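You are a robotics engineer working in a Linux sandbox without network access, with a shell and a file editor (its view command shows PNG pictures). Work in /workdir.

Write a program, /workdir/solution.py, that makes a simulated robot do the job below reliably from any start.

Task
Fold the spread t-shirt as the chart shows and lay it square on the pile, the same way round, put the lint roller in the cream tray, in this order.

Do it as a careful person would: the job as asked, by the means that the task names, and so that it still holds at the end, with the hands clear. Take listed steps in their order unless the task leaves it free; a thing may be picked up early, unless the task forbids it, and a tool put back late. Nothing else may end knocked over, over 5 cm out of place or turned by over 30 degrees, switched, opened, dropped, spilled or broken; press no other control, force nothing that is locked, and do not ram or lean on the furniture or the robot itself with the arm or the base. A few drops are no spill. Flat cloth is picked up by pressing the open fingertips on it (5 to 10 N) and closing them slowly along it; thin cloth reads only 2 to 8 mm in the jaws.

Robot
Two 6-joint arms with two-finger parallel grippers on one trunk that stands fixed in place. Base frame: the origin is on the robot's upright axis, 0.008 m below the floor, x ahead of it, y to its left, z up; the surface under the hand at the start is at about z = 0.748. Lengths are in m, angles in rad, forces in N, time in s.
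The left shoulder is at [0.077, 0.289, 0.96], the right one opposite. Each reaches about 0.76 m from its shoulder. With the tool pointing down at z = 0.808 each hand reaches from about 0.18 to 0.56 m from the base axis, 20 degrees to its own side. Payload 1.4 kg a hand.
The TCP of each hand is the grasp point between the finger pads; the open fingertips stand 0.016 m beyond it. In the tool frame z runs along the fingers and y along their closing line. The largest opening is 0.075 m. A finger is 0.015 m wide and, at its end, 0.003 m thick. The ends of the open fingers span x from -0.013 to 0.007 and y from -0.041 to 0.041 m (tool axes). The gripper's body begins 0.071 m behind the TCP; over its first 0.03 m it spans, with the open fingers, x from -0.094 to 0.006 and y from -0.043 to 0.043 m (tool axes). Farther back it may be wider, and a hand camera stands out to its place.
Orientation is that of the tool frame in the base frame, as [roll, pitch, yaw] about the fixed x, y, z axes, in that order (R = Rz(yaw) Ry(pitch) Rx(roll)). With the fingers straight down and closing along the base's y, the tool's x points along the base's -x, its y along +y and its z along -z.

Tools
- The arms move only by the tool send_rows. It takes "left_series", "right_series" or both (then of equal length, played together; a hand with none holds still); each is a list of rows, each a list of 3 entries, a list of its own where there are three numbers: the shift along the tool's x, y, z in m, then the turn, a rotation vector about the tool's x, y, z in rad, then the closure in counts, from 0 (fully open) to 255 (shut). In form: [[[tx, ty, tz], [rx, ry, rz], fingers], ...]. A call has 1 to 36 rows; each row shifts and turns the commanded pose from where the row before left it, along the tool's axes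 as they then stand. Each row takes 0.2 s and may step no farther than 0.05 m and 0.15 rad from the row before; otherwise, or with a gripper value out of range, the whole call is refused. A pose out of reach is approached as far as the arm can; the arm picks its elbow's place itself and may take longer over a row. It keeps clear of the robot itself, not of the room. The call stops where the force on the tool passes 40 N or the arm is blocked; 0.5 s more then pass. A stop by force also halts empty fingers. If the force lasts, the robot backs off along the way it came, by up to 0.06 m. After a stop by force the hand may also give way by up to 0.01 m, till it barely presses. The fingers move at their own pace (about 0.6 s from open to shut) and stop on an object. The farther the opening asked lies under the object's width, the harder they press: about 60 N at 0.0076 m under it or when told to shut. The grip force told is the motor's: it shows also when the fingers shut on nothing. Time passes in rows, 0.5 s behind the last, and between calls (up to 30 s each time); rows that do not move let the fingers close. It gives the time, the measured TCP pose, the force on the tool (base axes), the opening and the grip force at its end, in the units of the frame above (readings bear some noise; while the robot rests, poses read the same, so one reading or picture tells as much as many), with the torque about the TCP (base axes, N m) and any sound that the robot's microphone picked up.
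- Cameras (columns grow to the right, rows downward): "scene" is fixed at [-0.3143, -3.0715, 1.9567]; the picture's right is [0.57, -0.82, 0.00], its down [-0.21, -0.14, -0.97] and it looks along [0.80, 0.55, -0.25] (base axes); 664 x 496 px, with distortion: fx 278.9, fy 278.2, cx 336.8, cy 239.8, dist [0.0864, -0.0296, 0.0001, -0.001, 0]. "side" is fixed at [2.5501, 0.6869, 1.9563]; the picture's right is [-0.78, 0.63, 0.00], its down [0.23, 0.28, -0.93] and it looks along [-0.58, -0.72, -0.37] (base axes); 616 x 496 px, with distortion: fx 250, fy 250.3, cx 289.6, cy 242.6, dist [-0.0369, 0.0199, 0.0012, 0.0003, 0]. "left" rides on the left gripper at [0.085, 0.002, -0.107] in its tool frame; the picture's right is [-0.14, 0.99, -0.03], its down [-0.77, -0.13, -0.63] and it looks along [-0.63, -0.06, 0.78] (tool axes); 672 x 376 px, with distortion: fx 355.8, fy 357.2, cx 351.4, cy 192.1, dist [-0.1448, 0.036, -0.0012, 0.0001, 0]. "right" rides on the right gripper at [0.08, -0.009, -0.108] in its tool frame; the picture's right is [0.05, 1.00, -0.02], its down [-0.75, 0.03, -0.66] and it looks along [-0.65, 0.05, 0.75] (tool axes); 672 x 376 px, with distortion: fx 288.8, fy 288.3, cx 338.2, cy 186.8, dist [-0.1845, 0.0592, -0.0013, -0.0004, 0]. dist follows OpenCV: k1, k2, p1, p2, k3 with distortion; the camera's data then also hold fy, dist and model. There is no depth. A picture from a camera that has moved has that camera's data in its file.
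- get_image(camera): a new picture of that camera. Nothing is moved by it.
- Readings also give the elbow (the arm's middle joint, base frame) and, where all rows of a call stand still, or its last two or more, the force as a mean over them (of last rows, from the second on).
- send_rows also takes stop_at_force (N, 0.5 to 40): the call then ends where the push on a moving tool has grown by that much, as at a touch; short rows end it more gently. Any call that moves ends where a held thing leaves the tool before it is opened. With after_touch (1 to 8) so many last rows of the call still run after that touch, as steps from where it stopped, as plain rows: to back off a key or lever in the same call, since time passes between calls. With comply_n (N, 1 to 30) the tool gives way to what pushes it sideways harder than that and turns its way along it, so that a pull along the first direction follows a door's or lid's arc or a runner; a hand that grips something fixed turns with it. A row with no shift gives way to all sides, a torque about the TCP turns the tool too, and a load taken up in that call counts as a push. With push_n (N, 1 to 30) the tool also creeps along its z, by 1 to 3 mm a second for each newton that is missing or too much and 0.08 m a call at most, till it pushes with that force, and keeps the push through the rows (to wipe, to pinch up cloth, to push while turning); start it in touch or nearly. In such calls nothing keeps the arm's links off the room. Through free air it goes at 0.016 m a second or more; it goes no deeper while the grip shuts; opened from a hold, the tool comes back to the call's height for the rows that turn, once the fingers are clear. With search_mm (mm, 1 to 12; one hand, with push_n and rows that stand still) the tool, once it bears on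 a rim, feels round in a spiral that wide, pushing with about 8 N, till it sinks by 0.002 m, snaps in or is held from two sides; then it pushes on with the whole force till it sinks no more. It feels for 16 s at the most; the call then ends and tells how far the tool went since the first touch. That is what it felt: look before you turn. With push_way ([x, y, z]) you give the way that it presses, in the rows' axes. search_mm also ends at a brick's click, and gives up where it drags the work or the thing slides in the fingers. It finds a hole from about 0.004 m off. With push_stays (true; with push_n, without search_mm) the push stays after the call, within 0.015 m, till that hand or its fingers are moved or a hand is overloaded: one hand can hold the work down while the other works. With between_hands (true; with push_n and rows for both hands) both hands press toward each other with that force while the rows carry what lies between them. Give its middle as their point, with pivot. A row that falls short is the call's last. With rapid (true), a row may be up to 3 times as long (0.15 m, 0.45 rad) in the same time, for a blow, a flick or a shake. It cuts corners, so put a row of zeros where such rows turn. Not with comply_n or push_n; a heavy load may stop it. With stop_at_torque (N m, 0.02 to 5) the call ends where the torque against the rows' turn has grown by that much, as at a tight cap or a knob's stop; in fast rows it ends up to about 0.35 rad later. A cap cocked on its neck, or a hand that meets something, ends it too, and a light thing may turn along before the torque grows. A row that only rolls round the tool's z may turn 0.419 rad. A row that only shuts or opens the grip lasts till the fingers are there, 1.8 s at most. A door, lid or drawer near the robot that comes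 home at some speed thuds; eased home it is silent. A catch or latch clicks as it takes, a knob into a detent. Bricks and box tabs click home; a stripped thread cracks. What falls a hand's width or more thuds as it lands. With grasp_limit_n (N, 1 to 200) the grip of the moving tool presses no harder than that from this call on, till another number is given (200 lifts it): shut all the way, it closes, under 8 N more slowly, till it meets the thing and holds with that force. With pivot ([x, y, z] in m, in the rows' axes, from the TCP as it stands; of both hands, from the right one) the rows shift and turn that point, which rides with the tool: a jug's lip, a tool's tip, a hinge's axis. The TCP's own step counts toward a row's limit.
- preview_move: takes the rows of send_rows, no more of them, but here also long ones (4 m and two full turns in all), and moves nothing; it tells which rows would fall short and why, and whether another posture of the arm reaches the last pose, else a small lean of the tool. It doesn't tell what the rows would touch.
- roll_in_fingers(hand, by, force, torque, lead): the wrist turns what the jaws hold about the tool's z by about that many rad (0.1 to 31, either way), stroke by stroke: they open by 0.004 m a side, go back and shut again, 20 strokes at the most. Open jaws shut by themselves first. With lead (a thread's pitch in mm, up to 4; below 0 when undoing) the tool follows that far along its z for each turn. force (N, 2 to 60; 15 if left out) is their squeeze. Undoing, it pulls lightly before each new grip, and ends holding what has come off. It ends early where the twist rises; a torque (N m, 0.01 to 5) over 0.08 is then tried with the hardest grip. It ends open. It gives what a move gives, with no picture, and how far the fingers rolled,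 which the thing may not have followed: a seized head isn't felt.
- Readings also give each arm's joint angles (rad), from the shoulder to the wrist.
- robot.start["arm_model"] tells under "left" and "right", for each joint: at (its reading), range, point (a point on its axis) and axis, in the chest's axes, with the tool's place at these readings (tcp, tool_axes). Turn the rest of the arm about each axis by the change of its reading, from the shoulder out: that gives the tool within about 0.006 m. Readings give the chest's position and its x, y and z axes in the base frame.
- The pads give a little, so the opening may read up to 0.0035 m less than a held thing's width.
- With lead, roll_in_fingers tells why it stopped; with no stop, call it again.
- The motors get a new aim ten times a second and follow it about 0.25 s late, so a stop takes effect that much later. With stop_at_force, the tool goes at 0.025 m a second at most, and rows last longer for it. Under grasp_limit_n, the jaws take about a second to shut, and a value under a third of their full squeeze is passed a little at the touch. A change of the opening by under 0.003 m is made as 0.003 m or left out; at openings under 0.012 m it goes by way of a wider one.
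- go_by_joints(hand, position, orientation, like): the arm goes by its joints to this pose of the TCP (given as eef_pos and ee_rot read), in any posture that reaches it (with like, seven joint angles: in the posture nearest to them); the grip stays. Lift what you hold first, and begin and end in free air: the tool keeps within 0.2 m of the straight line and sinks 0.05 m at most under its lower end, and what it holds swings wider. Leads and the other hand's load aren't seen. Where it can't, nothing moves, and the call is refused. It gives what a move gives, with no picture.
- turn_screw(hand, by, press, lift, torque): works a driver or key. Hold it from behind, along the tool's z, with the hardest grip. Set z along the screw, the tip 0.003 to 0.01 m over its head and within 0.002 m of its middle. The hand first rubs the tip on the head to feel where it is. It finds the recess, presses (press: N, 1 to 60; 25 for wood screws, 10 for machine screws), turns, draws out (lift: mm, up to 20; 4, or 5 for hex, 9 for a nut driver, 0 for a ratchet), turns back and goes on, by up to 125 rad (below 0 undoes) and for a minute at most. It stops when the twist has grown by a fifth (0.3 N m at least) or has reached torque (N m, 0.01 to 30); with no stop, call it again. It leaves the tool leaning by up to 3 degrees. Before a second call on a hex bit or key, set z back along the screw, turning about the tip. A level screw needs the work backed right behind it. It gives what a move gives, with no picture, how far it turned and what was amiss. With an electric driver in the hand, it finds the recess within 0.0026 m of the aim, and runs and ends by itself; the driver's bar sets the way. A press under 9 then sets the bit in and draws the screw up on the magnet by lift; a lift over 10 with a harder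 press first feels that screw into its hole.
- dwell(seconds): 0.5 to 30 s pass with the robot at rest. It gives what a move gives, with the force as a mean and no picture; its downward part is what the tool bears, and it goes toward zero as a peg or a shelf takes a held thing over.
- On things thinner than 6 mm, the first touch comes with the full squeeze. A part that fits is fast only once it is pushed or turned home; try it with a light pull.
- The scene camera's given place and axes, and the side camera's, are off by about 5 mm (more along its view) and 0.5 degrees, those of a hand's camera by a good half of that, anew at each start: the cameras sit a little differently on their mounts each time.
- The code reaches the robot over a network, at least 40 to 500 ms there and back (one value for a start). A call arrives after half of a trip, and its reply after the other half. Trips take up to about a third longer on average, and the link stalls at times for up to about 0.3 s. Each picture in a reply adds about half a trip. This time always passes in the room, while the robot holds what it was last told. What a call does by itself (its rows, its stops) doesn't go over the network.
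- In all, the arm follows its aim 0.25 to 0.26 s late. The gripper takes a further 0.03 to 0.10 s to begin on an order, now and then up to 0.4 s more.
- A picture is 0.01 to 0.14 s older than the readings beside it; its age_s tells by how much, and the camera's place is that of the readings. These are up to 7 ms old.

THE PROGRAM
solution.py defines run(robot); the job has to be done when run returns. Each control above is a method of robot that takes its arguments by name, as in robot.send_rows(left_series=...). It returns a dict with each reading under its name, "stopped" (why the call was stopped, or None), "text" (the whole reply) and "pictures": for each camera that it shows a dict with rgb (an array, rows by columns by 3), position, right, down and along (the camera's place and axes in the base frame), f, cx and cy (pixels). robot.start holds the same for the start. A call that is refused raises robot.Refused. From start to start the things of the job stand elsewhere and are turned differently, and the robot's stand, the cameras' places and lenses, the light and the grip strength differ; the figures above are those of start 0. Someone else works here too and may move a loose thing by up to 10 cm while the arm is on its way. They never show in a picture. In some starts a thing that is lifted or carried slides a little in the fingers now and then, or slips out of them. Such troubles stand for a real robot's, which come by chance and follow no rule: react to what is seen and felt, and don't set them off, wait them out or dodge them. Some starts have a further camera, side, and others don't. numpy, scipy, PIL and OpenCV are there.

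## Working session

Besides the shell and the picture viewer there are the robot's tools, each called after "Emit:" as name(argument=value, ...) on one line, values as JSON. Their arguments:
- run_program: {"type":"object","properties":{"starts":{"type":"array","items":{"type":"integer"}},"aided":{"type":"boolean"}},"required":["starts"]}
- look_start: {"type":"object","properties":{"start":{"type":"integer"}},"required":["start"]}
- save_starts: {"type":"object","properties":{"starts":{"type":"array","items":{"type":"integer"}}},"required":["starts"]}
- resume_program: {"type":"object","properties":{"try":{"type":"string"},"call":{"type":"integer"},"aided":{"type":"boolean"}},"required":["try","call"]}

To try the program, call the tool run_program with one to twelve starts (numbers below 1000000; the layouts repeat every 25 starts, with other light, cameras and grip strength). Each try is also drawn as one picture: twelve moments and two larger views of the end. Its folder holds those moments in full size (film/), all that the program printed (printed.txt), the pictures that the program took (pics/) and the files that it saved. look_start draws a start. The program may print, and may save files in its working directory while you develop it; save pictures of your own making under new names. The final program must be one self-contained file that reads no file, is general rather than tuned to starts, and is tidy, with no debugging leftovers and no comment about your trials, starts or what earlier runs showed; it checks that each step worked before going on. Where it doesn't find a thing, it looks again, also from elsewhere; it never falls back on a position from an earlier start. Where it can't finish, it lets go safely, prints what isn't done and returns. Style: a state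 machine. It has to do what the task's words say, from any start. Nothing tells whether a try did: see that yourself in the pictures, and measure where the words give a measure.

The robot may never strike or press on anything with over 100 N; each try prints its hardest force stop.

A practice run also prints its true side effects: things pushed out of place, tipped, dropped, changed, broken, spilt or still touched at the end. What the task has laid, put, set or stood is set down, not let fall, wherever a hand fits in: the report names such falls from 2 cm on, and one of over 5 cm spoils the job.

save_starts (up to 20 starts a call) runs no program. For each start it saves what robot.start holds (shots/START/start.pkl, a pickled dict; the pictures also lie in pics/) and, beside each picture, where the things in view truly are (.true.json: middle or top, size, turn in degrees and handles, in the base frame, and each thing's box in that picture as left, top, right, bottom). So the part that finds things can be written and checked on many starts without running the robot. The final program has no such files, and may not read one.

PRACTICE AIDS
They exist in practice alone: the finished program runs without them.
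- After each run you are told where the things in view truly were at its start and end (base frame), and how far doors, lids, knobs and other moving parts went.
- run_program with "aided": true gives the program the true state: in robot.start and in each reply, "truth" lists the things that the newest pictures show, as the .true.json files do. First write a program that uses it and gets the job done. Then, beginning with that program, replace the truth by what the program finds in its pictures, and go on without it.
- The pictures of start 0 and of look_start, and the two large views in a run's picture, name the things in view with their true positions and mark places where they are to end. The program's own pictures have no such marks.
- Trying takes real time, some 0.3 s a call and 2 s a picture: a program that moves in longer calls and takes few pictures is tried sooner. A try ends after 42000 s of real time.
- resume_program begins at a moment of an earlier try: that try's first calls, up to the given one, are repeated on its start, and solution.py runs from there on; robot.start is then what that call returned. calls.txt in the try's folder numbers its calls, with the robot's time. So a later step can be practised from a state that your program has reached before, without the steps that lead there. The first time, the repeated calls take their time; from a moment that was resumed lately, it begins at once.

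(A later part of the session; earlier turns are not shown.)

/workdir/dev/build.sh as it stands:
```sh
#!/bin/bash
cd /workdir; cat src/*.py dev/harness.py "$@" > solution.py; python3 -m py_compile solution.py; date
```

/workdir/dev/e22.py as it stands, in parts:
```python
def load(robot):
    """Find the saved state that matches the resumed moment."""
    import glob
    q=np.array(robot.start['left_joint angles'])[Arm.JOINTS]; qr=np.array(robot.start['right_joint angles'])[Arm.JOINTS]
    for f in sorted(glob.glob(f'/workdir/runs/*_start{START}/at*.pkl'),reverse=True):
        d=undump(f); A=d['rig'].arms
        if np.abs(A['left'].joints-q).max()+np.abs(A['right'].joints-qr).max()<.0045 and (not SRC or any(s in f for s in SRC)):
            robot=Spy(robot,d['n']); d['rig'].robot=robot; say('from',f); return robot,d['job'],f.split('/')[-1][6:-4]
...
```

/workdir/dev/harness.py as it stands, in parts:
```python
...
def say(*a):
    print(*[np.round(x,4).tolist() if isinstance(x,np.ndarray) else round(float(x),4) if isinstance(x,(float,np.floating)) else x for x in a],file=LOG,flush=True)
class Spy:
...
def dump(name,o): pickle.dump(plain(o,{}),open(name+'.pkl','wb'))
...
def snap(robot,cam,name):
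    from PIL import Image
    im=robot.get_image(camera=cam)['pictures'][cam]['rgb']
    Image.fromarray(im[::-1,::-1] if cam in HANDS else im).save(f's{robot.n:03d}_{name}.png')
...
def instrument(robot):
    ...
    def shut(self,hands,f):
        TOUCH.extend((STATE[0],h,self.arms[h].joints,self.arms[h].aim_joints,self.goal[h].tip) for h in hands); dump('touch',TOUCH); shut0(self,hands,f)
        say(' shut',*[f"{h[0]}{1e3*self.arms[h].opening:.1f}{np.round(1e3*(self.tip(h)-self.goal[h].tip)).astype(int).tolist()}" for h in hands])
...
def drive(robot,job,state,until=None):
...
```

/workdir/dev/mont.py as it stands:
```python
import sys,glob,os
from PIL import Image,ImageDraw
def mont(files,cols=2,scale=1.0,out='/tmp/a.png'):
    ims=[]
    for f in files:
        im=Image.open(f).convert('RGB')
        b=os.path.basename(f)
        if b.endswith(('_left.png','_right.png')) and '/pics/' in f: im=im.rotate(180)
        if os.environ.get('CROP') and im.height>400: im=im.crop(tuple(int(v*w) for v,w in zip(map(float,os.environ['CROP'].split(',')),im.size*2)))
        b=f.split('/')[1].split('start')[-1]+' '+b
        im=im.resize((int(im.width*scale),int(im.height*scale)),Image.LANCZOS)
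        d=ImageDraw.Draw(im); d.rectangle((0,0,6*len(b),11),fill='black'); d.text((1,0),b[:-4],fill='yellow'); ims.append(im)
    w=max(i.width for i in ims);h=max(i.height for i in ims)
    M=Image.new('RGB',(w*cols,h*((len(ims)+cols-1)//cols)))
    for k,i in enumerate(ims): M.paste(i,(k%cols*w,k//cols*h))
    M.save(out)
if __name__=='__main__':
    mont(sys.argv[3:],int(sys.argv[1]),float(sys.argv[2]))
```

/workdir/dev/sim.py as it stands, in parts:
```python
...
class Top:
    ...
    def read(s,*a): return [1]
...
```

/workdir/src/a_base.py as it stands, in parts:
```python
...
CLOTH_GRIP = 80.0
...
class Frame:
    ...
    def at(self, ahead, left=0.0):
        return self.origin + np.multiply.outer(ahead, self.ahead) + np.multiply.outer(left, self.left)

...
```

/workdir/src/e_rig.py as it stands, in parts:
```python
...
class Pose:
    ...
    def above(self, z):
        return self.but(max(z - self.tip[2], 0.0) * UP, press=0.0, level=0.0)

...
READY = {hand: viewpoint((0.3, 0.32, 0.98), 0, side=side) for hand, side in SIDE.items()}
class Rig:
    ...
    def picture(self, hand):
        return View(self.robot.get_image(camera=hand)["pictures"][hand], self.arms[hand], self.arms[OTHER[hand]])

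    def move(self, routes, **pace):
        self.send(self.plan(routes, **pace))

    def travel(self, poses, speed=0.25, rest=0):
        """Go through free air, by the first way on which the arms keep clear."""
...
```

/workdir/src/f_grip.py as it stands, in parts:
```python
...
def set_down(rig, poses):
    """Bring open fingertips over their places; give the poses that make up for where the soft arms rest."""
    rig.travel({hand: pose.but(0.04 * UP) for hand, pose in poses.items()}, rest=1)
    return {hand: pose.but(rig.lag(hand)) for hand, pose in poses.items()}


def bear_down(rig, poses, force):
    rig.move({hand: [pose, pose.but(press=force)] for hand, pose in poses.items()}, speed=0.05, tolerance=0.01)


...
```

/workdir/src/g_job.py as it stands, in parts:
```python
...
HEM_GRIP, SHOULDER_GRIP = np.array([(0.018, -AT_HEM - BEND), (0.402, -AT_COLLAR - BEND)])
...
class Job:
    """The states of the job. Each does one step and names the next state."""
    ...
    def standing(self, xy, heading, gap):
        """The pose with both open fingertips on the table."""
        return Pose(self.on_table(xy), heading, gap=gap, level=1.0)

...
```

View /tmp/a.png

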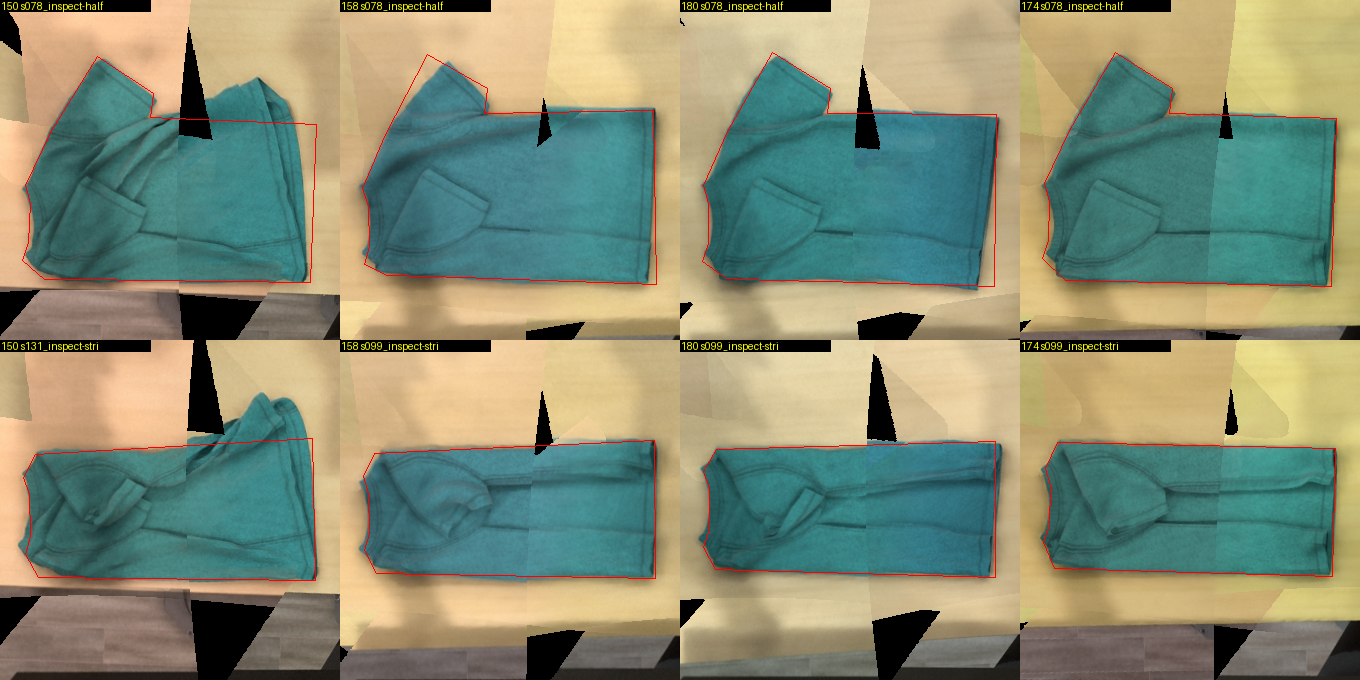

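```bash
cd /workdir; ls runs/040_start150/pics | sed -n 30,60p | tr '\n' ' '; ls runs/040_start158/film; cat dev/lib.py; python3 - <<'E'
import sys; sys.path.insert(0,'/workdir/dev')
import pickle,numpy as np
for s in (150,158,180,174):
  for n in ('036_draw_in','053_turn_face_down','070_inspect','078_fold_far_side'):
    try: d=pickle.load(open(f'/workdir/runs/040_start{s}/at{n}.pkl','rb'))
    except Exception: continue
    t=[o for o in d['truth'] if o['name']=='teal t-shirt'][0]
    print(s,n,np.rint(1e3*np.array(t['own_corners']+[t['neck']])).astype(int).tolist())
print(t)
E
```

```text
028_left.png 029_right.json 029_right.png 033_left.json 033_left.png 034_right.json 034_right.png 038_left.json 038_left.png 039_right.json 039_right.png 042_left.json 042_left.png 043_right.json 043_right.png 070_left.json 070_left.png 092_left.json 092_left.png 093_right.json 093_right.png 097_left.json 097_left.png 098_right.json 098_right.png 101_left.json 101_left.png 103_right.json 103_right.png 106_left.json 106_left.png 00_0s.png
01_25s.png
02_48s.png
03_75s.png
04_104s.png
05_122s.png
06_156s.png
07_185s.png
08_233s.png
09_295s.png
10_347s.png
11_420s.png
import glob,os,sys
os.environ['OMP_NUM_THREADS']='1'
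os.chdir('/tmp')
for f in sorted(glob.glob('/workdir/src/*.py'))+['/workdir/dev/harness.py']: exec(compile(open(f).read(),f,'exec'))
LOG=sys.stdout
from PIL import Image
np.set_printoptions(suppress=True,precision=3,linewidth=200)
def sheet(ims,cols):
    ims=list(ims); h=max(i.shape[0] for i in ims); w=max(i.shape[1] for i in ims); M=np.zeros((h*-(-len(ims)//cols),w*cols,3),np.uint8)
    for k,i in enumerate(ims): M[k//cols*h:k//cols*h+i.shape[0],k%cols*w:k%cols*w+i.shape[1]]=i
    Image.fromarray(M).save('/tmp/a.png')
150 036_draw_in [[364, 431, 749], [350, 98, 750], [693, -2, 750], [713, 503, 750], [791, 247, 749]]
150 053_turn_face_down [[246, 282, 640], [289, 34, 759], [639, 95, 749], [397, 536, 749], [593, 358, 749]]
150 070_inspect [[519, 41, 751], [332, 29, 752], [420, 359, 763], [598, 338, 750], [360, 434, 749]]
158 036_draw_in [[245, 291, 743], [278, -40, 743], [630, -92, 744], [581, 410, 744], [694, 168, 743]]
158 053_turn_face_down [[143, 285, 729], [278, 37, 743], [638, 91, 745], [397, 534, 744], [595, 354, 743]]
158 070_inspect [[511, 16, 743], [322, 21, 749], [435, 363, 750], [585, 328, 743], [369, 444, 743]]
158 078_fold_far_side [[511, 16, 743], [322, 21, 749], [435, 363, 750], [585, 328, 743], [369, 444, 743]]
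180 036_draw_in [[261, 313, 748], [255, -20, 749], [600, -113, 749], [609, 392, 749], [693, 138, 748]]
180 053_turn_face_down [[144, 287, 744], [282, 43, 748], [631, 85, 748], [404, 533, 748], [595, 350, 748]]
180 070_inspect [[511, -3, 748], [322, 18, 754], [430, 361, 752], [613, 336, 748], [378, 423, 748]]
180 078_fold_far_side [[511, -3, 748], [322, 18, 754], [430, 361, 752], [613, 336, 748], [378, 423, 748]]
174 036_draw_in [[227, 323, 733], [247, -9, 733], [598, -73, 734], [567, 431, 734], [670, 184, 732]]
174 053_turn_face_down [[176, 280, 675], [283, 38, 744], [633, 92, 733], [386, 532, 734], [586, 355, 732]]
174 070_inspect [[512, -3, 732], [332, 15, 749], [420, 366, 739], [607, 337, 734], [369, 426, 732]]
174 078_fold_far_side [[512, -3, 732], [332, 15, 749], [420, 366, 739], [607, 337, 734], [369, 426, 732]]
{'name': 'teal t-shirt', 'centre': [0.394, 0.234, 0.736], 'corners': [[0.282, 0.419, 0.749], [0.267, 0.013, 0.742], [0.516, -0.003, 0.743], [0.616, 0.329, 0.734]], 'top_z': 0.759, 'own_corners': [[0.512, -0.003, 0.732], [0.332, 0.015, 0.749], [0.42, 0.366, 0.739], [0.607, 0.337, 0.734]], 'lies_open': 0.76, 'neck': [0.369, 0.426, 0.732]}
```

```bash
cd /workdir; python3 - <<'E'
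import pickle,numpy as np,glob,re
rows=[]
for d in sorted(glob.glob('runs/02[68]_*')+glob.glob('runs/03[35]_*')+glob.glob('runs/040_*')):
  try:
    a=sorted(glob.glob(d+'/at*_turn_face_down.pkl'))[0]; b=sorted(glob.glob(d+'/at*_inspect.pkl')+glob.glob(d+'/at*_fold_far_side.pkl'))[0]
  except Exception: continue
  def T(f):
    t=[o for o in pickle.load(open(f,'rb'))['truth'] if o['name']=='teal t-shirt'][0]
    return np.rint(1e3*np.array(t['own_corners']+[t['neck']])).astype(int)
  A,B=T(a),T(b); log=open(d+'/log.txt').read()
  sh=re.findall(r'shut ([lr][\d.]+)',log)[:2]; h=re.findall(r'fit half .*?\] (.*)',log)[:1]
  rows.append((A[0,2]-A[4,2],d[5:],int(d.split('start')[1])%25,A[0,0],sh,h,(B[0]-B[1])[:2].tolist(),(B[4]-B[1])[:2].tolist()))
for r in sorted(rows): print(*r)
E
python3 dev/mont.py 4 0.9 runs/040_start150/s056_turn*.png runs/040_start158/s056_turn*.png runs/040_start180/s056_turn*.png runs/033_start83/s056_turn*.png
```

```text
-136 033_start78 3 270 ['r3.4', 'l3.1'] ['88 [0.089, 0.094] 1.0'] [176, -11] [37, 420]
-124 033_start86 11 259 ['r3.2', 'l3.2'] ['89 [0.089, 0.088] 0.99'] [170, -18] [37, 413]
-112 028_start66 16 251 ['r3.2', 'l2.9'] ['87 [0.084, 0.099] 0.99'] [170, -20] [38, 414]
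-109 040_start150 0 246 ['r3.2', 'l3.2'] ['88 [0.073, 0.085] 0.77'] [187, 12] [28, 405]
-108 028_start50 0 233 ['r3.1', 'l3.1'] ['79 [0.039, 0.109] 0.8'] [163, -33] [53, 414]
-107 028_start52 2 245 ['r3.0', 'l3.0'] ['89 [0.083, 0.089] 0.98'] [183, -5] [22, 420]
-107 035_start125 0 243 ['r4.6', 'l3.5'] ['88 [0.083, 0.09] 0.99'] [175, -11] [32, 417]
-105 028_start64 14 229 ['r4.3', 'l3.2'] ['88 [0.088, 0.091] 0.99'] [182, -10] [37, 419]
-105 033_start75 0 241 ['r2.9', 'l2.9'] ['90 [0.096, 0.086] 0.98'] [188, -7] [46, 422]
-105 035_start100 0 246 ['r3.5', 'l3.7'] ['88 [0.09, 0.094] 1.0'] [190, -11] [46, 418]
-104 033_start89 14 229 ['r3.5', 'l3.2'] ['87 [0.082, 0.092] 0.99'] [183, -14] [45, 420]
-104 040_start168 18 242 ['r4.5', 'l3.9'] ['89 [0.085, 0.09] 0.99'] [173, -13] [27, 415]
-101 040_start169 19 234 ['r4.5', 'l3.4'] ['88 [0.08, 0.09] 0.99'] [179, -9] [27, 421]
-98 028_start54 4 228 ['r3.2', 'l3.2'] ['88 [0.086, 0.09] 0.99'] [176, -13] [32, 420]
-89 028_start51 1 233 ['r2.9', 'l3.2'] ['88 [0.089, 0.091] 0.97'] [188, -11] [50, 420]
-79 033_start97 22 201 ['r3.2', 'l3.0'] ['88 [0.083, 0.092] 1.0'] [176, -13] [34, 422]
-74 040_start172 22 213 ['r3.3', 'l2.6'] ['87 [0.081, 0.087] 0.98'] [169, -19] [36, 415]
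-70 040_start167 17 197 ['r3.4', 'l3.5'] ['88 [0.084, 0.095] 1.0'] [179, -13] [39, 420]
-67 028_start71 21 196 ['r3.1', 'l3.4'] ['88 [0.086, 0.096] 1.0'] [167, -14] [32, 419]
-66 033_start85 10 192 ['r3.4', 'l3.1'] ['88 [0.079, 0.097] 1.0'] [178, -13] [34, 425]
-64 033_start82 7 182 ['r3.0', 'l3.3'] ['88 [0.08, 0.095] 0.96'] [184, -9] [30, 421]
-63 028_start57 7 186 ['r3.2', 'l2.9'] ['88 [0.082, 0.094] 1.0'] [179, -10] [33, 422]
-58 040_start157 7 178 ['r2.9', 'l3.4'] ['87 [0.08, 0.096] 1.0'] [178, -14] [29, 418]
-57 040_start174 24 176 ['r3.2', 'l3.7'] ['88 [0.087, 0.089] 0.99'] [180, -18] [37, 411]
-38 033_start95 20 158 ['r4.2', 'l3.3'] ['90 [0.09, 0.088] 0.97'] [187, -3] [34, 428]
-37 028_start70 20 163 ['r3.2', 'l3.6'] ['90 [0.086, 0.091] 1.01'] [175, -8] [24, 422]
-23 033_start83 8 150 ['r2.3', 'l3.2'] ['88 [0.056, 0.064] 0.75'] [179, 18] [32, 400]
-20 028_start58 8 150 ['r3.2', 'l3.2'] ['90 [0.082, 0.081] 0.98'] [191, -16] [41, 408]
-17 035_start133 8 145 ['r3.5', 'l3.5'] ['91 [0.095, 0.08] 0.98'] [191, -4] [51, 424]
-14 040_start158 8 143 ['r4.1', 'l3.6'] ['91 [0.094, 0.072] 0.9'] [189, -5] [47, 423]
-4 028_start55 5 142 ['r3.2', 'l2.9'] ['90 [0.091, 0.084] 0.88'] [190, -18] [51, 409]
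-4 033_start80 5 143 ['r3.4', 'l2.8'] ['89 [0.088, 0.068] 0.89'] [198, -28] [67, 399]
-4 040_start180 5 144 ['r3.0', 'l3.3'] ['89 [0.09, 0.082] 0.91'] [189, -21] [56, 405]
-3 028_start73 23 130 ['r3.5', 'l3.5'] ['87 [0.082, 0.093] 0.95'] [173, -13] [33, 421]
-2 035_start105 5 142 ['r4.1', 'l3.3'] ['89 [0.089, 0.093] 0.96'] [189, -13] [57, 417]
-2 035_start130 5 143 ['r3.7', 'l2.7'] ['88 [0.084, 0.09] 0.96'] [192, -16] [48, 415]
-2 035_start155 5 141 ['r4.4', 'l3.7'] ['87 [0.076, 0.091] 0.99'] [184, -19] [48, 417]
0 026_start1 1 330 ['r3.2', 'l2.6'] [] [188, -13] [51, 418]
0 026_start10 10 287 ['r2.8', 'l3.2'] [] [190, -10] [49, 422]
0 026_start15 15 238 ['r3.2', 'l3.2'] [] [168, -13] [29, 417]
0 026_start20 20 271 ['r3.0', 'l2.7'] [] [173, -8] [29, 425]
0 026_start21 21 294 ['r3.5', 'l2.9'] [] [175, -19] [44, 420]
0 026_start23 23 263 ['r3.0', 'l3.3'] [] [190, -5] [39, 426]
0 026_start5 5 261 ['r3.0', 'l2.7'] [] [184, -12] [44, 418]
0 026_start6 6 189 ['r3.2', 'l3.2'] [] [184, -16] [43, 407]
0 026_start7 7 326 ['r2.9', 'l2.7'] [] [186, -11] [46, 418]
0 026_start8 8 245 ['r3.2', 'l3.2'] [] [190, -2] [42, 428]
0 026_start9 9 269 ['r3.4', 'l3.4'] [] [191, -3] [37, 427]
0 033_start81 6 136 ['r3.2', 'l2.9'] ['88 [0.086, 0.09] 0.99'] [171, -14] [28, 416]
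0 033_start84 9 138 ['r3.1', 'l3.2'] ['87 [0.087, 0.093] 0.98'] [186, -16] [60, 419]
0 040_start159 9 134 ['r3.7', 'l3.4'] ['90 [0.099, 0.09] 0.98'] [194, -5] [50, 428]
1 026_start12 12 279 ['r3.4', 'l3.0'] [] [185, -12] [49, 422]Traceback (most recent call last):
  File "/workdir/dev/mont.py", line 18, in <module>
    mont(sys.argv[3:],int(sys.argv[1]),float(sys.argv[2]))
    ~~~~^^^^^^^^^^^^^^^^^^^^^^^^^^^^^^^^^^^^^^^^^^^^^^^^^^
  File "/workdir/dev/mont.py", line 6, in mont
    im=Image.open(f).convert('RGB')
       ~~~~~~~~~~^^^
    fp = builtins.open(filename, "rb")
FileNotFoundError: [Errno 2] No such file or directory: 'runs/033_start83/s056_turn*.png'
```

View /tmp/a.png

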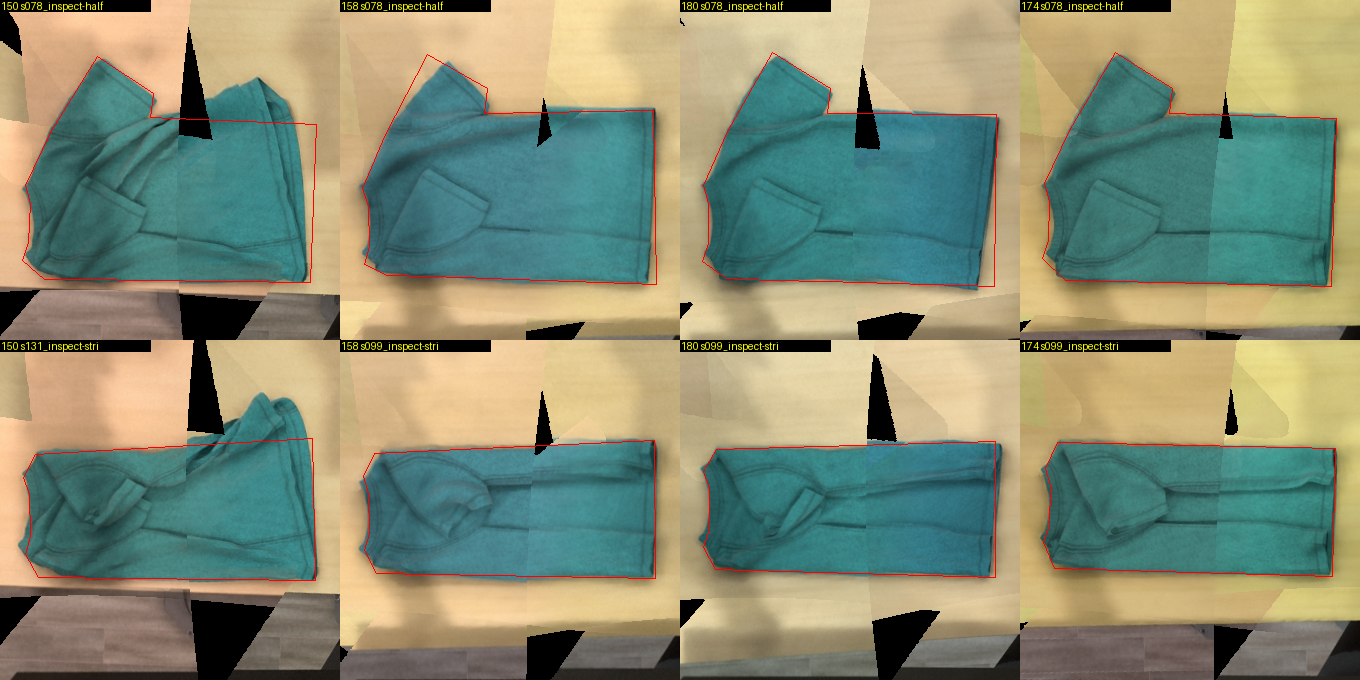

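```bash
cd /workdir; python3 dev/mont.py 4 1 $(ls runs/028_start50/s*half.png | head -1) $(ls runs/033_start83/s*half.png | head -1) $(ls runs/033_start80/s*half.png | head -1) $(ls runs/028_start55/s*half.png | head -1)  $(ls runs/028_start50/s*turn*.png | head -1) $(ls runs/033_start83/s*turn*.png | head -1) runs/040_start150/s056_turn*.png runs/040_start158/s056_turn*.png; sed -n '/def draw_in/,/def fold_far/p' runs/026_start5/solution.py
```

```text
(no output)
```

View /tmp/a.png

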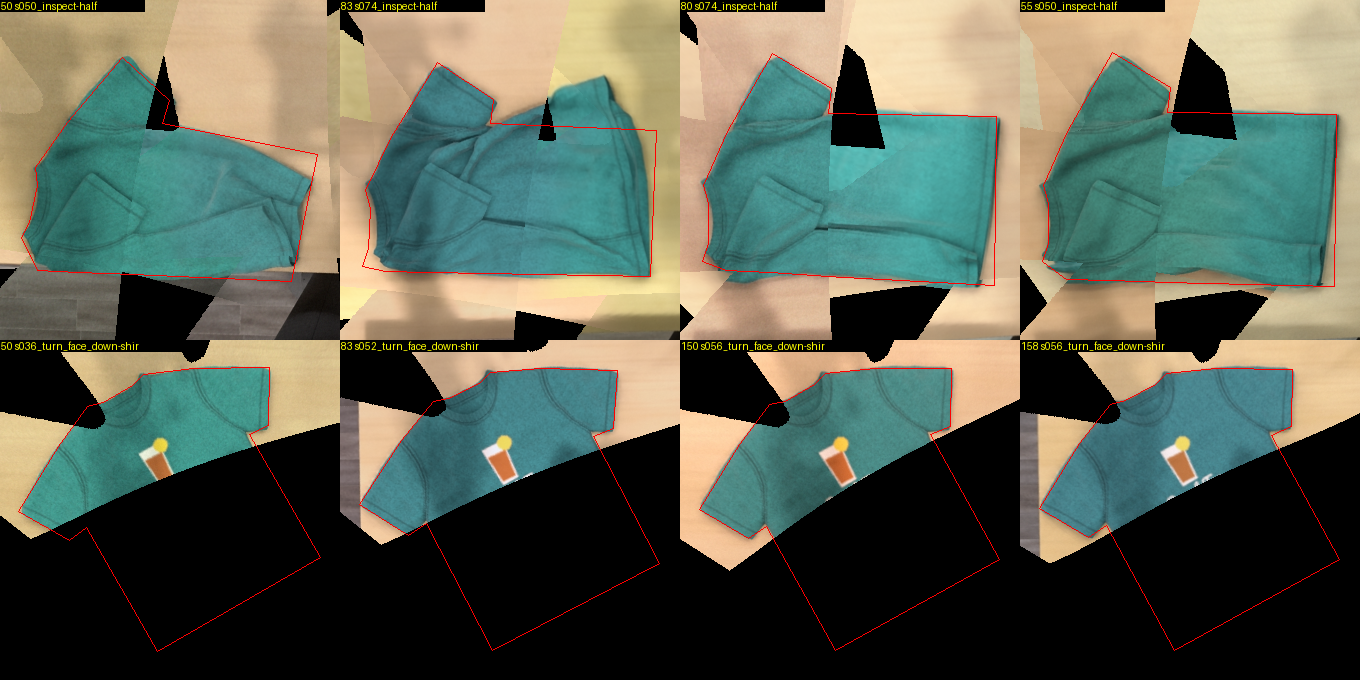

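```bash
cd /workdir; cp old/src8/f_grip.py /tmp/f8.py; cat dev/ed.py; cat > dev/e25.py <<'E'
def main(robot):
    robot=Spy(robot); instrument(robot); job=Job(robot); rig=job.rig
    drive(robot,job,'survey','draw_in'); shirt=job.shirt
    rig.travel({"left": READY["left"]})
    bear_down(rig, set_down(rig, {'right': job.standing(shirt.at(*HEM_GRIP), shirt.heading, 0.04)}), 10.0)
    rig.shut(['right'],CLOTH_GRIP); views=[]
    for h in (0.008,0.03,0.06):
        rig.move({'right':rig.goal['right'].above(job.table+h)},speed=0.06)
        snap(robot,'right',f'h{int(h*1e3):02d}'); views.append(rig.picture('right')); say(h,rig.arms['right'].opening)
    dump('lift',dict(views=views,shirt=shirt,table=job.table))
E
dev/build.sh dev/e25.py
```

```text
def sub(p,*pairs):
    s=open(p).read()
    for a,b in zip(pairs[::2],pairs[1::2]):
        assert a in s,a
        s=s.replace(a,b)
    open(p,'w').write(s)
def between(p,a,b,new):
    s=open(p).read(); i=s.index(a); j=s.index(b,i) if b else len(s); open(p,'w').write(s[:i]+new+s[j:])
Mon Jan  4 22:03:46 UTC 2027
```

Emit:
run_program(starts=[150,83,50,75,125,58,108,55,80,158,174,157], aided=true)

```text
start 150: the program ran to its end; ended at 84 s after 55 calls; force stops 0; side effects: shop tee is still touched; picture: runs/041_start150/film.png
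truly, at the start (base frame, m): teal t-shirt middle [0.589, 0.255, 0.75], its own corners (two of the hem, then the upper outer ends) [[0.364, 0.431, 0.749], [0.35, 0.098, 0.75], [0.693, -0.002, 0.75], [0.713, 0.503, 0.75]], the middle of its top edge [0.791, 0.247, 0.749], 100% lying open; lint roller middle [0.413, -0.414, 0.768], turned -117.0 degrees; tee tray top [0.588, -0.281, 0.752], turned -91.0 degrees; folded teal t-shirt middle [0.389, -0.241, 0.797]; folded teal t-shirt middle [0.384, -0.238, 0.777]; folded teal t-shirt middle [0.388, -0.246, 0.757]; cream tray middle [0.588, -0.281, 0.763], turned -91.0 degrees; folding chart middle [0.766, -0.302, 0.88], turned -100.0 degrees
truly, at the end (base frame, m): teal t-shirt middle [0.573, 0.247, 0.754], its own corners (two of the hem, then the upper outer ends) [[0.341, 0.399, 0.749], [0.346, 0.155, 0.759], [0.674, -0.001, 0.749], [0.688, 0.495, 0.749]], the middle of its top edge [0.777, 0.243, 0.749], 98% lying open; lint roller middle [0.413, -0.414, 0.768], turned -117.0 degrees; tee tray top [0.588, -0.281, 0.752], turned -91.0 degrees; folded teal t-shirt middle [0.384, -0.238, 0.777]; folded teal t-shirt middle [0.389, -0.241, 0.797]; folded teal t-shirt middle [0.388, -0.246, 0.757]

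start 83: the program ran to its end; ended at 71 s after 55 calls; force stops 0; side effects: shop tee is still touched; picture: runs/041_start83/film.png
truly, at the start (base frame, m): teal t-shirt middle [0.492, 0.148, 0.743], its own corners (two of the hem, then the upper outer ends) [[0.245, 0.291, 0.743], [0.278, -0.04, 0.743], [0.63, -0.092, 0.744], [0.581, 0.411, 0.744]], the middle of its top edge [0.694, 0.168, 0.743], 100% lying open; lint roller middle [0.353, -0.529, 0.762], turned -93.0 degrees; tee tray top [0.529, -0.357, 0.745], turned -91.0 degrees; folded teal t-shirt middle [0.342, -0.313, 0.791]; folded teal t-shirt middle [0.336, -0.312, 0.77]; folded teal t-shirt middle [0.342, -0.318, 0.751]; cream tray middle [0.529, -0.357, 0.757], turned -91.0 degrees
truly, at the end (base frame, m): teal t-shirt middle [0.481, 0.139, 0.748], its own corners (two of the hem, then the upper outer ends) [[0.229, 0.262, 0.743], [0.271, 0.022, 0.763], [0.616, -0.092, 0.743], [0.559, 0.4, 0.743]], the middle of its top edge [0.683, 0.164, 0.743], 98% lying open; lint roller middle [0.353, -0.529, 0.762], turned -93.0 degrees; tee tray top [0.529, -0.357, 0.745], turned -91.0 degrees; folded teal t-shirt middle [0.342, -0.313, 0.791]; folded teal t-shirt middle [0.336, -0.312, 0.77]; folded teal t-shirt middle [0.342, -0.318, 0.751]

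start 50: the program ran to its end; ended at 73 s after 55 calls; force stops 0; side effects: shop tee is still touched; picture: runs/041_start50/film.png
truly, at the start (base frame, m): teal t-shirt middle [0.588, 0.255, 0.75], its own corners (two of the hem, then the upper outer ends) [[0.364, 0.431, 0.749], [0.35, 0.098, 0.75], [0.693, -0.001, 0.75], [0.713, 0.503, 0.75]], the middle of its top edge [0.791, 0.247, 0.749], 100% lying open; lint roller middle [0.413, -0.414, 0.768], turned -117.0 degrees; tee tray top [0.588, -0.28, 0.752], turned -91.0 degrees; folded teal t-shirt middle [0.389, -0.241, 0.797]; folded teal t-shirt middle [0.384, -0.238, 0.777]; folded teal t-shirt middle [0.388, -0.246, 0.757]; cream tray middle [0.588, -0.28, 0.763], turned -91.0 degrees
truly, at the end (base frame, m): teal t-shirt middle [0.574, 0.247, 0.754], its own corners (two of the hem, then the upper outer ends) [[0.34, 0.401, 0.752], [0.342, 0.14, 0.754], [0.679, -0.002, 0.752], [0.685, 0.496, 0.752]], the middle of its top edge [0.778, 0.246, 0.749], 99% lying open; lint roller middle [0.413, -0.414, 0.768], turned -117.0 degrees; tee tray top [0.588, -0.28, 0.752], turned -91.0 degrees; folded teal t-shirt middle [0.384, -0.238, 0.777]; folded teal t-shirt middle [0.389, -0.241, 0.797]; folded teal t-shirt middle [0.388, -0.246, 0.757]

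start 75: the program ran to its end; ended at 69 s after 55 calls; force stops 0; side effects: shop tee is still touched; picture: runs/041_start75/film.png
truly, at the start (base frame, m): teal t-shirt middle [0.589, 0.255, 0.75], its own corners (two of the hem, then the upper outer ends) [[0.364, 0.431, 0.749], [0.35, 0.098, 0.75], [0.693, -0.002, 0.75], [0.713, 0.503, 0.75]], the middle of its top edge [0.791, 0.247, 0.749], 100% lying open; lint roller middle [0.413, -0.414, 0.768], turned -117.0 degrees; tee tray top [0.588, -0.281, 0.752], turned -91.0 degrees; folded teal t-shirt middle [0.389, -0.241, 0.797]; folded teal t-shirt middle [0.384, -0.238, 0.777]; folded teal t-shirt middle [0.388, -0.246, 0.757]; cream tray middle [0.588, -0.281, 0.763], turned -91.0 degrees
truly, at the end (base frame, m): teal t-shirt middle [0.578, 0.249, 0.754], its own corners (two of the hem, then the upper outer ends) [[0.347, 0.407, 0.749], [0.347, 0.154, 0.761], [0.677, -0.001, 0.75], [0.694, 0.497, 0.75]], the middle of its top edge [0.781, 0.244, 0.749], 98% lying open; lint roller middle [0.413, -0.414, 0.768], turned -117.0 degrees; tee tray top [0.588, -0.281, 0.752], turned -91.0 degrees; folded teal t-shirt middle [0.384, -0.238, 0.777]; folded teal t-shirt middle [0.389, -0.241, 0.797]; folded teal t-shirt middle [0.388, -0.246, 0.757]

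start 125: the program ran to its end; ended at 77 s after 55 calls; force stops 0; side effects: shop tee is still touched; picture: runs/041_start125/film.png
truly, at the start (base frame, m): teal t-shirt middle [0.589, 0.255, 0.75], its own corners (two of the hem, then the upper outer ends) [[0.364, 0.431, 0.749], [0.35, 0.098, 0.75], [0.693, -0.002, 0.75], [0.713, 0.503, 0.75]], the middle of its top edge [0.791, 0.247, 0.749], 100% lying open; lint roller middle [0.413, -0.414, 0.768], turned -117.0 degrees; tee tray top [0.588, -0.281, 0.752], turned -91.0 degrees; folded teal t-shirt middle [0.389, -0.241, 0.797]; folded teal t-shirt middle [0.384, -0.238, 0.777]; folded teal t-shirt middle [0.388, -0.246, 0.757]; cream tray middle [0.588, -0.281, 0.763], turned -91.0 degrees
truly, at the end (base frame, m): teal t-shirt middle [0.577, 0.249, 0.754], its own corners (two of the hem, then the upper outer ends) [[0.346, 0.412, 0.749], [0.345, 0.149, 0.754], [0.678, -0.001, 0.75], [0.694, 0.497, 0.75]], the middle of its top edge [0.781, 0.244, 0.749], 99% lying open; lint roller middle [0.413, -0.414, 0.768], turned -117.0 degrees; tee tray top [0.588, -0.281, 0.752], turned -91.0 degrees; folded teal t-shirt middle [0.384, -0.238, 0.777]; folded teal t-shirt middle [0.389, -0.241, 0.797]; folded teal t-shirt middle [0.388, -0.246, 0.757]

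start 58: the program ran to its end; ended at 60 s after 55 calls; force stops 0; side effects: shop tee is still touched; picture: runs/041_start58/film.png
truly, at the start (base frame, m): teal t-shirt middle [0.492, 0.148, 0.743], its own corners (two of the hem, then the upper outer ends) [[0.245, 0.291, 0.743], [0.278, -0.04, 0.743], [0.63, -0.092, 0.744], [0.581, 0.41, 0.744]], the middle of its top edge [0.694, 0.168, 0.743], 100% lying open; lint roller middle [0.353, -0.529, 0.762], turned -93.0 degrees; tee tray top [0.529, -0.357, 0.745], turned -91.0 degrees; folded teal t-shirt middle [0.341, -0.313, 0.791]; folded teal t-shirt middle [0.336, -0.312, 0.77]; folded teal t-shirt middle [0.342, -0.318, 0.751]; cream tray middle [0.529, -0.357, 0.757], turned -91.0 degrees
truly, at the end (base frame, m): teal t-shirt middle [0.482, 0.139, 0.748], its own corners (two of the hem, then the upper outer ends) [[0.229, 0.261, 0.743], [0.277, 0.032, 0.758], [0.617, -0.092, 0.743], [0.559, 0.401, 0.743]], the middle of its top edge [0.684, 0.164, 0.743], 98% lying open; lint roller middle [0.353, -0.529, 0.762], turned -93.0 degrees; tee tray top [0.529, -0.357, 0.745], turned -91.0 degrees; folded teal t-shirt middle [0.341, -0.313, 0.791]; folded teal t-shirt middle [0.336, -0.312, 0.77]; folded teal t-shirt middle [0.342, -0.318, 0.751]

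start 108: the program ran to its end; ended at 56 s after 55 calls; force stops 0; side effects: shop tee is still touched; picture: runs/041_start108/film.png
truly, at the start (base frame, m): teal t-shirt middle [0.492, 0.148, 0.743], its own corners (two of the hem, then the upper outer ends) [[0.245, 0.291, 0.743], [0.278, -0.04, 0.743], [0.63, -0.092, 0.744], [0.581, 0.41, 0.744]], the middle of its top edge [0.694, 0.168, 0.743], 100% lying open; lint roller middle [0.353, -0.529, 0.762], turned -93.0 degrees; tee tray top [0.529, -0.357, 0.745], turned -91.0 degrees; folded teal t-shirt middle [0.341, -0.313, 0.791]; folded teal t-shirt middle [0.336, -0.312, 0.77]; folded teal t-shirt middle [0.342, -0.318, 0.751]; cream tray middle [0.529, -0.357, 0.757], turned -91.0 degrees; folding chart middle [0.738, -0.314, 0.874], turned -86.0 degrees
truly, at the end (base frame, m): teal t-shirt middle [0.483, 0.142, 0.748], its own corners (two of the hem, then the upper outer ends) [[0.232, 0.265, 0.743], [0.27, 0.021, 0.758], [0.615, -0.092, 0.743], [0.564, 0.402, 0.743]], the middle of its top edge [0.685, 0.164, 0.743], 98% lying open; lint roller middle [0.353, -0.529, 0.762], turned -93.0 degrees; tee tray top [0.529, -0.357, 0.745], turned -91.0 degrees; folded teal t-shirt middle [0.341, -0.313, 0.791]; folded teal t-shirt middle [0.336, -0.312, 0.77]; folded teal t-shirt middle [0.342, -0.318, 0.751]

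start 55: the program ran to its end; ended at 83 s after 55 calls; force stops 0; side effects: shop tee is still touched; picture: runs/041_start55/film.png
truly, at the start (base frame, m): teal t-shirt middle [0.49, 0.142, 0.749], its own corners (two of the hem, then the upper outer ends) [[0.261, 0.313, 0.748], [0.255, -0.02, 0.749], [0.6, -0.113, 0.749], [0.609, 0.392, 0.749]], the middle of its top edge [0.693, 0.138, 0.748], 100% lying open; lint roller middle [0.351, -0.447, 0.766], turned -79.0 degrees; tee tray top [0.564, -0.332, 0.751], turned -77.0 degrees; folded teal t-shirt middle [0.357, -0.245, 0.796]; folded teal t-shirt middle [0.351, -0.245, 0.776]; folded teal t-shirt middle [0.358, -0.25, 0.756]; cream tray middle [0.564, -0.332, 0.762], turned -77.0 degrees
truly, at the end (base frame, m): teal t-shirt middle [0.477, 0.133, 0.754], its own corners (two of the hem, then the upper outer ends) [[0.241, 0.282, 0.748], [0.256, 0.042, 0.764], [0.585, -0.112, 0.749], [0.585, 0.384, 0.749]], the middle of its top edge [0.681, 0.135, 0.748], 97% lying open; lint roller middle [0.351, -0.447, 0.766], turned -79.0 degrees; tee tray top [0.564, -0.332, 0.751], turned -77.0 degrees; folded teal t-shirt middle [0.357, -0.245, 0.796]; folded teal t-shirt middle [0.351, -0.245, 0.776]; folded teal t-shirt middle [0.358, -0.25, 0.756]

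start 80: the program ran to its end; ended at 70 s after 55 calls; force stops 0; side effects: shop tee is still touched; picture: runs/041_start80/film.png
truly, at the start (base frame, m): teal t-shirt middle [0.49, 0.142, 0.749], its own corners (two of the hem, then the upper outer ends) [[0.261, 0.313, 0.748], [0.255, -0.02, 0.749], [0.6, -0.112, 0.749], [0.609, 0.392, 0.749]], the middle of its top edge [0.693, 0.138, 0.748], 100% lying open; lint roller middle [0.351, -0.446, 0.766], turned -79.0 degrees; tee tray top [0.565, -0.332, 0.751], turned -77.0 degrees; folded teal t-shirt middle [0.357, -0.245, 0.796]; folded teal t-shirt middle [0.351, -0.245, 0.776]; folded teal t-shirt middle [0.359, -0.249, 0.756]; cream tray middle [0.565, -0.332, 0.762], turned -77.0 degrees; folding chart middle [0.769, -0.246, 0.879], turned -88.0 degrees
truly, at the end (base frame, m): teal t-shirt middle [0.477, 0.135, 0.755], its own corners (two of the hem, then the upper outer ends) [[0.242, 0.285, 0.748], [0.262, 0.053, 0.774], [0.58, -0.111, 0.748], [0.588, 0.384, 0.748]], the middle of its top edge [0.68, 0.133, 0.748], 97% lying open; lint roller middle [0.351, -0.446, 0.766], turned -79.0 degrees; tee tray top [0.565, -0.332, 0.751], turned -77.0 degrees; folded teal t-shirt middle [0.357, -0.245, 0.796]; folded teal t-shirt middle [0.351, -0.245, 0.776]; folded teal t-shirt middle [0.359, -0.249, 0.756]

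start 158: the program ran to its end; ended at 63 s after 55 calls; force stops 0; side effects: shop tee is still touched; picture: runs/041_start158/film.png
truly, at the start (base frame, m): teal t-shirt middle [0.492, 0.148, 0.743], its own corners (two of the hem, then the upper outer ends) [[0.245, 0.291, 0.743], [0.278, -0.04, 0.743], [0.63, -0.092, 0.744], [0.581, 0.41, 0.744]], the middle of its top edge [0.694, 0.168, 0.743], 100% lying open; lint roller middle [0.353, -0.529, 0.762], turned -93.0 degrees; tee tray top [0.529, -0.357, 0.745], turned -91.0 degrees; folded teal t-shirt middle [0.341, -0.313, 0.791]; folded teal t-shirt middle [0.336, -0.312, 0.77]; folded teal t-shirt middle [0.342, -0.318, 0.751]; cream tray middle [0.529, -0.357, 0.757], turned -91.0 degrees
truly, at the end (base frame, m): teal t-shirt middle [0.479, 0.138, 0.749], its own corners (two of the hem, then the upper outer ends) [[0.226, 0.261, 0.743], [0.269, 0.02, 0.762], [0.614, -0.094, 0.745], [0.556, 0.4, 0.745]], the middle of its top edge [0.681, 0.164, 0.743], 98% lying open; lint roller middle [0.353, -0.529, 0.762], turned -93.0 degrees; tee tray top [0.529, -0.357, 0.745], turned -91.0 degrees; folded teal t-shirt middle [0.341, -0.313, 0.791]; folded teal t-shirt middle [0.336, -0.312, 0.77]; folded teal t-shirt middle [0.342, -0.318, 0.751]

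start 174: the program ran to its end; ended at 56 s after 55 calls; force stops 0; side effects: shop tee is still touched; picture: runs/041_start174/film.png
truly, at the start (base frame, m): teal t-shirt middle [0.468, 0.172, 0.733], its own corners (two of the hem, then the upper outer ends) [[0.227, 0.323, 0.733], [0.247, -0.009, 0.733], [0.598, -0.073, 0.734], [0.567, 0.431, 0.734]], the middle of its top edge [0.67, 0.184, 0.732], 100% lying open; lint roller middle [0.343, -0.492, 0.751], turned -79.0 degrees; tee tray top [0.561, -0.39, 0.735], turned -99.0 degrees; folded teal t-shirt middle [0.371, -0.254, 0.78]; folded teal t-shirt middle [0.365, -0.255, 0.76]; folded teal t-shirt middle [0.373, -0.259, 0.741]; cream tray middle [0.561, -0.39, 0.746], turned -99.0 degrees
truly, at the end (base frame, m): teal t-shirt middle [0.456, 0.161, 0.739], its own corners (two of the hem, then the upper outer ends) [[0.207, 0.289, 0.733], [0.246, 0.059, 0.75], [0.583, -0.074, 0.734], [0.541, 0.42, 0.734]], the middle of its top edge [0.659, 0.18, 0.732], 97% lying open; lint roller middle [0.343, -0.492, 0.751], turned -79.0 degrees; tee tray top [0.561, -0.39, 0.735], turned -99.0 degrees; folded teal t-shirt middle [0.371, -0.254, 0.78]; folded teal t-shirt middle [0.365, -0.255, 0.76]; folded teal t-shirt middle [0.373, -0.259, 0.741]

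start 157: the program ran to its end; ended at 80 s after 55 calls; force stops 0; side effects: shop tee is still touched; picture: runs/041_start157/film.png
truly, at the start (base frame, m): teal t-shirt middle [0.518, 0.146, 0.751], its own corners (two of the hem, then the upper outer ends) [[0.326, 0.356, 0.751], [0.258, 0.03, 0.751], [0.579, -0.125, 0.752], [0.682, 0.369, 0.752]], the middle of its top edge [0.717, 0.104, 0.751], 100% lying open; lint roller middle [0.306, -0.452, 0.769], turned -91.0 degrees; tee tray top [0.497, -0.365, 0.753], turned -107.0 degrees; folded teal t-shirt middle [0.315, -0.295, 0.799]; folded teal t-shirt middle [0.309, -0.294, 0.778]; folded teal t-shirt middle [0.316, -0.299, 0.759]; cream tray middle [0.497, -0.365, 0.764], turned -107.0 degrees; folding chart middle [0.721, -0.283, 0.882], turned -94.0 degrees
truly, at the end (base frame, m): teal t-shirt middle [0.505, 0.141, 0.759], its own corners (two of the hem, then the upper outer ends) [[0.301, 0.333, 0.751], [0.267, 0.081, 0.791], [0.561, -0.121, 0.753], [0.657, 0.366, 0.753]], the middle of its top edge [0.705, 0.103, 0.751], 97% lying open; lint roller middle [0.306, -0.452, 0.769], turned -91.0 degrees; tee tray top [0.497, -0.365, 0.753], turned -107.0 degrees; folded teal t-shirt middle [0.315, -0.295, 0.799]; folded teal t-shirt middle [0.309, -0.294, 0.778]; folded teal t-shirt middle [0.316, -0.299, 0.759]
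```

```bash
cd /workdir; for d in runs/041_*; do echo $d $(tail -4 $d/log.txt | tr '\n' ' '); done; python3 dev/mont.py 3 0.75 runs/041_*/s*h60.png
```

```text
runs/041_start108 shut r3.7[2, 0, -1] 0.008 0.0037 0.03 0.0037 0.06 0.0037
runs/041_start125 shut r4.2[-4, 2, -1] 0.008 0.0038 0.03 0.0038 0.06 0.0038
runs/041_start150 shut r4.0[-2, 0, 3] 0.008 0.0036 0.03 0.0036 0.06 0.0036
runs/041_start157 shut r3.8[0, -3, -10] 0.008 0.0036 0.03 0.0036 0.06 0.0036
runs/041_start158 shut r4.1[1, 1, -2] 0.008 0.0039 0.03 0.0039 0.06 0.0039
runs/041_start174 shut r4.0[1, 0, -2] 0.008 0.0039 0.03 0.0039 0.06 0.0039
runs/041_start50 shut r3.1[-1, 0, 3] 0.008 0.0031 0.03 0.0031 0.06 0.0031
runs/041_start55 shut r4.0[2, 0, -2] 0.008 0.0038 0.03 0.0038 0.06 0.0038
runs/041_start58 shut r4.3[0, 1, 0] 0.008 0.0043 0.03 0.0041 0.06 0.0041
runs/041_start75 shut r3.6[-3, 0, 0] 0.008 0.0036 0.03 0.0036 0.06 0.0036
runs/041_start80 shut r3.9[4, -1, -8] 0.008 0.0039 0.03 0.0039 0.06 0.0039
runs/041_start83 shut r4.1[1, 2, -1] 0.008 0.0041 0.03 0.0041 0.06 0.0041
```

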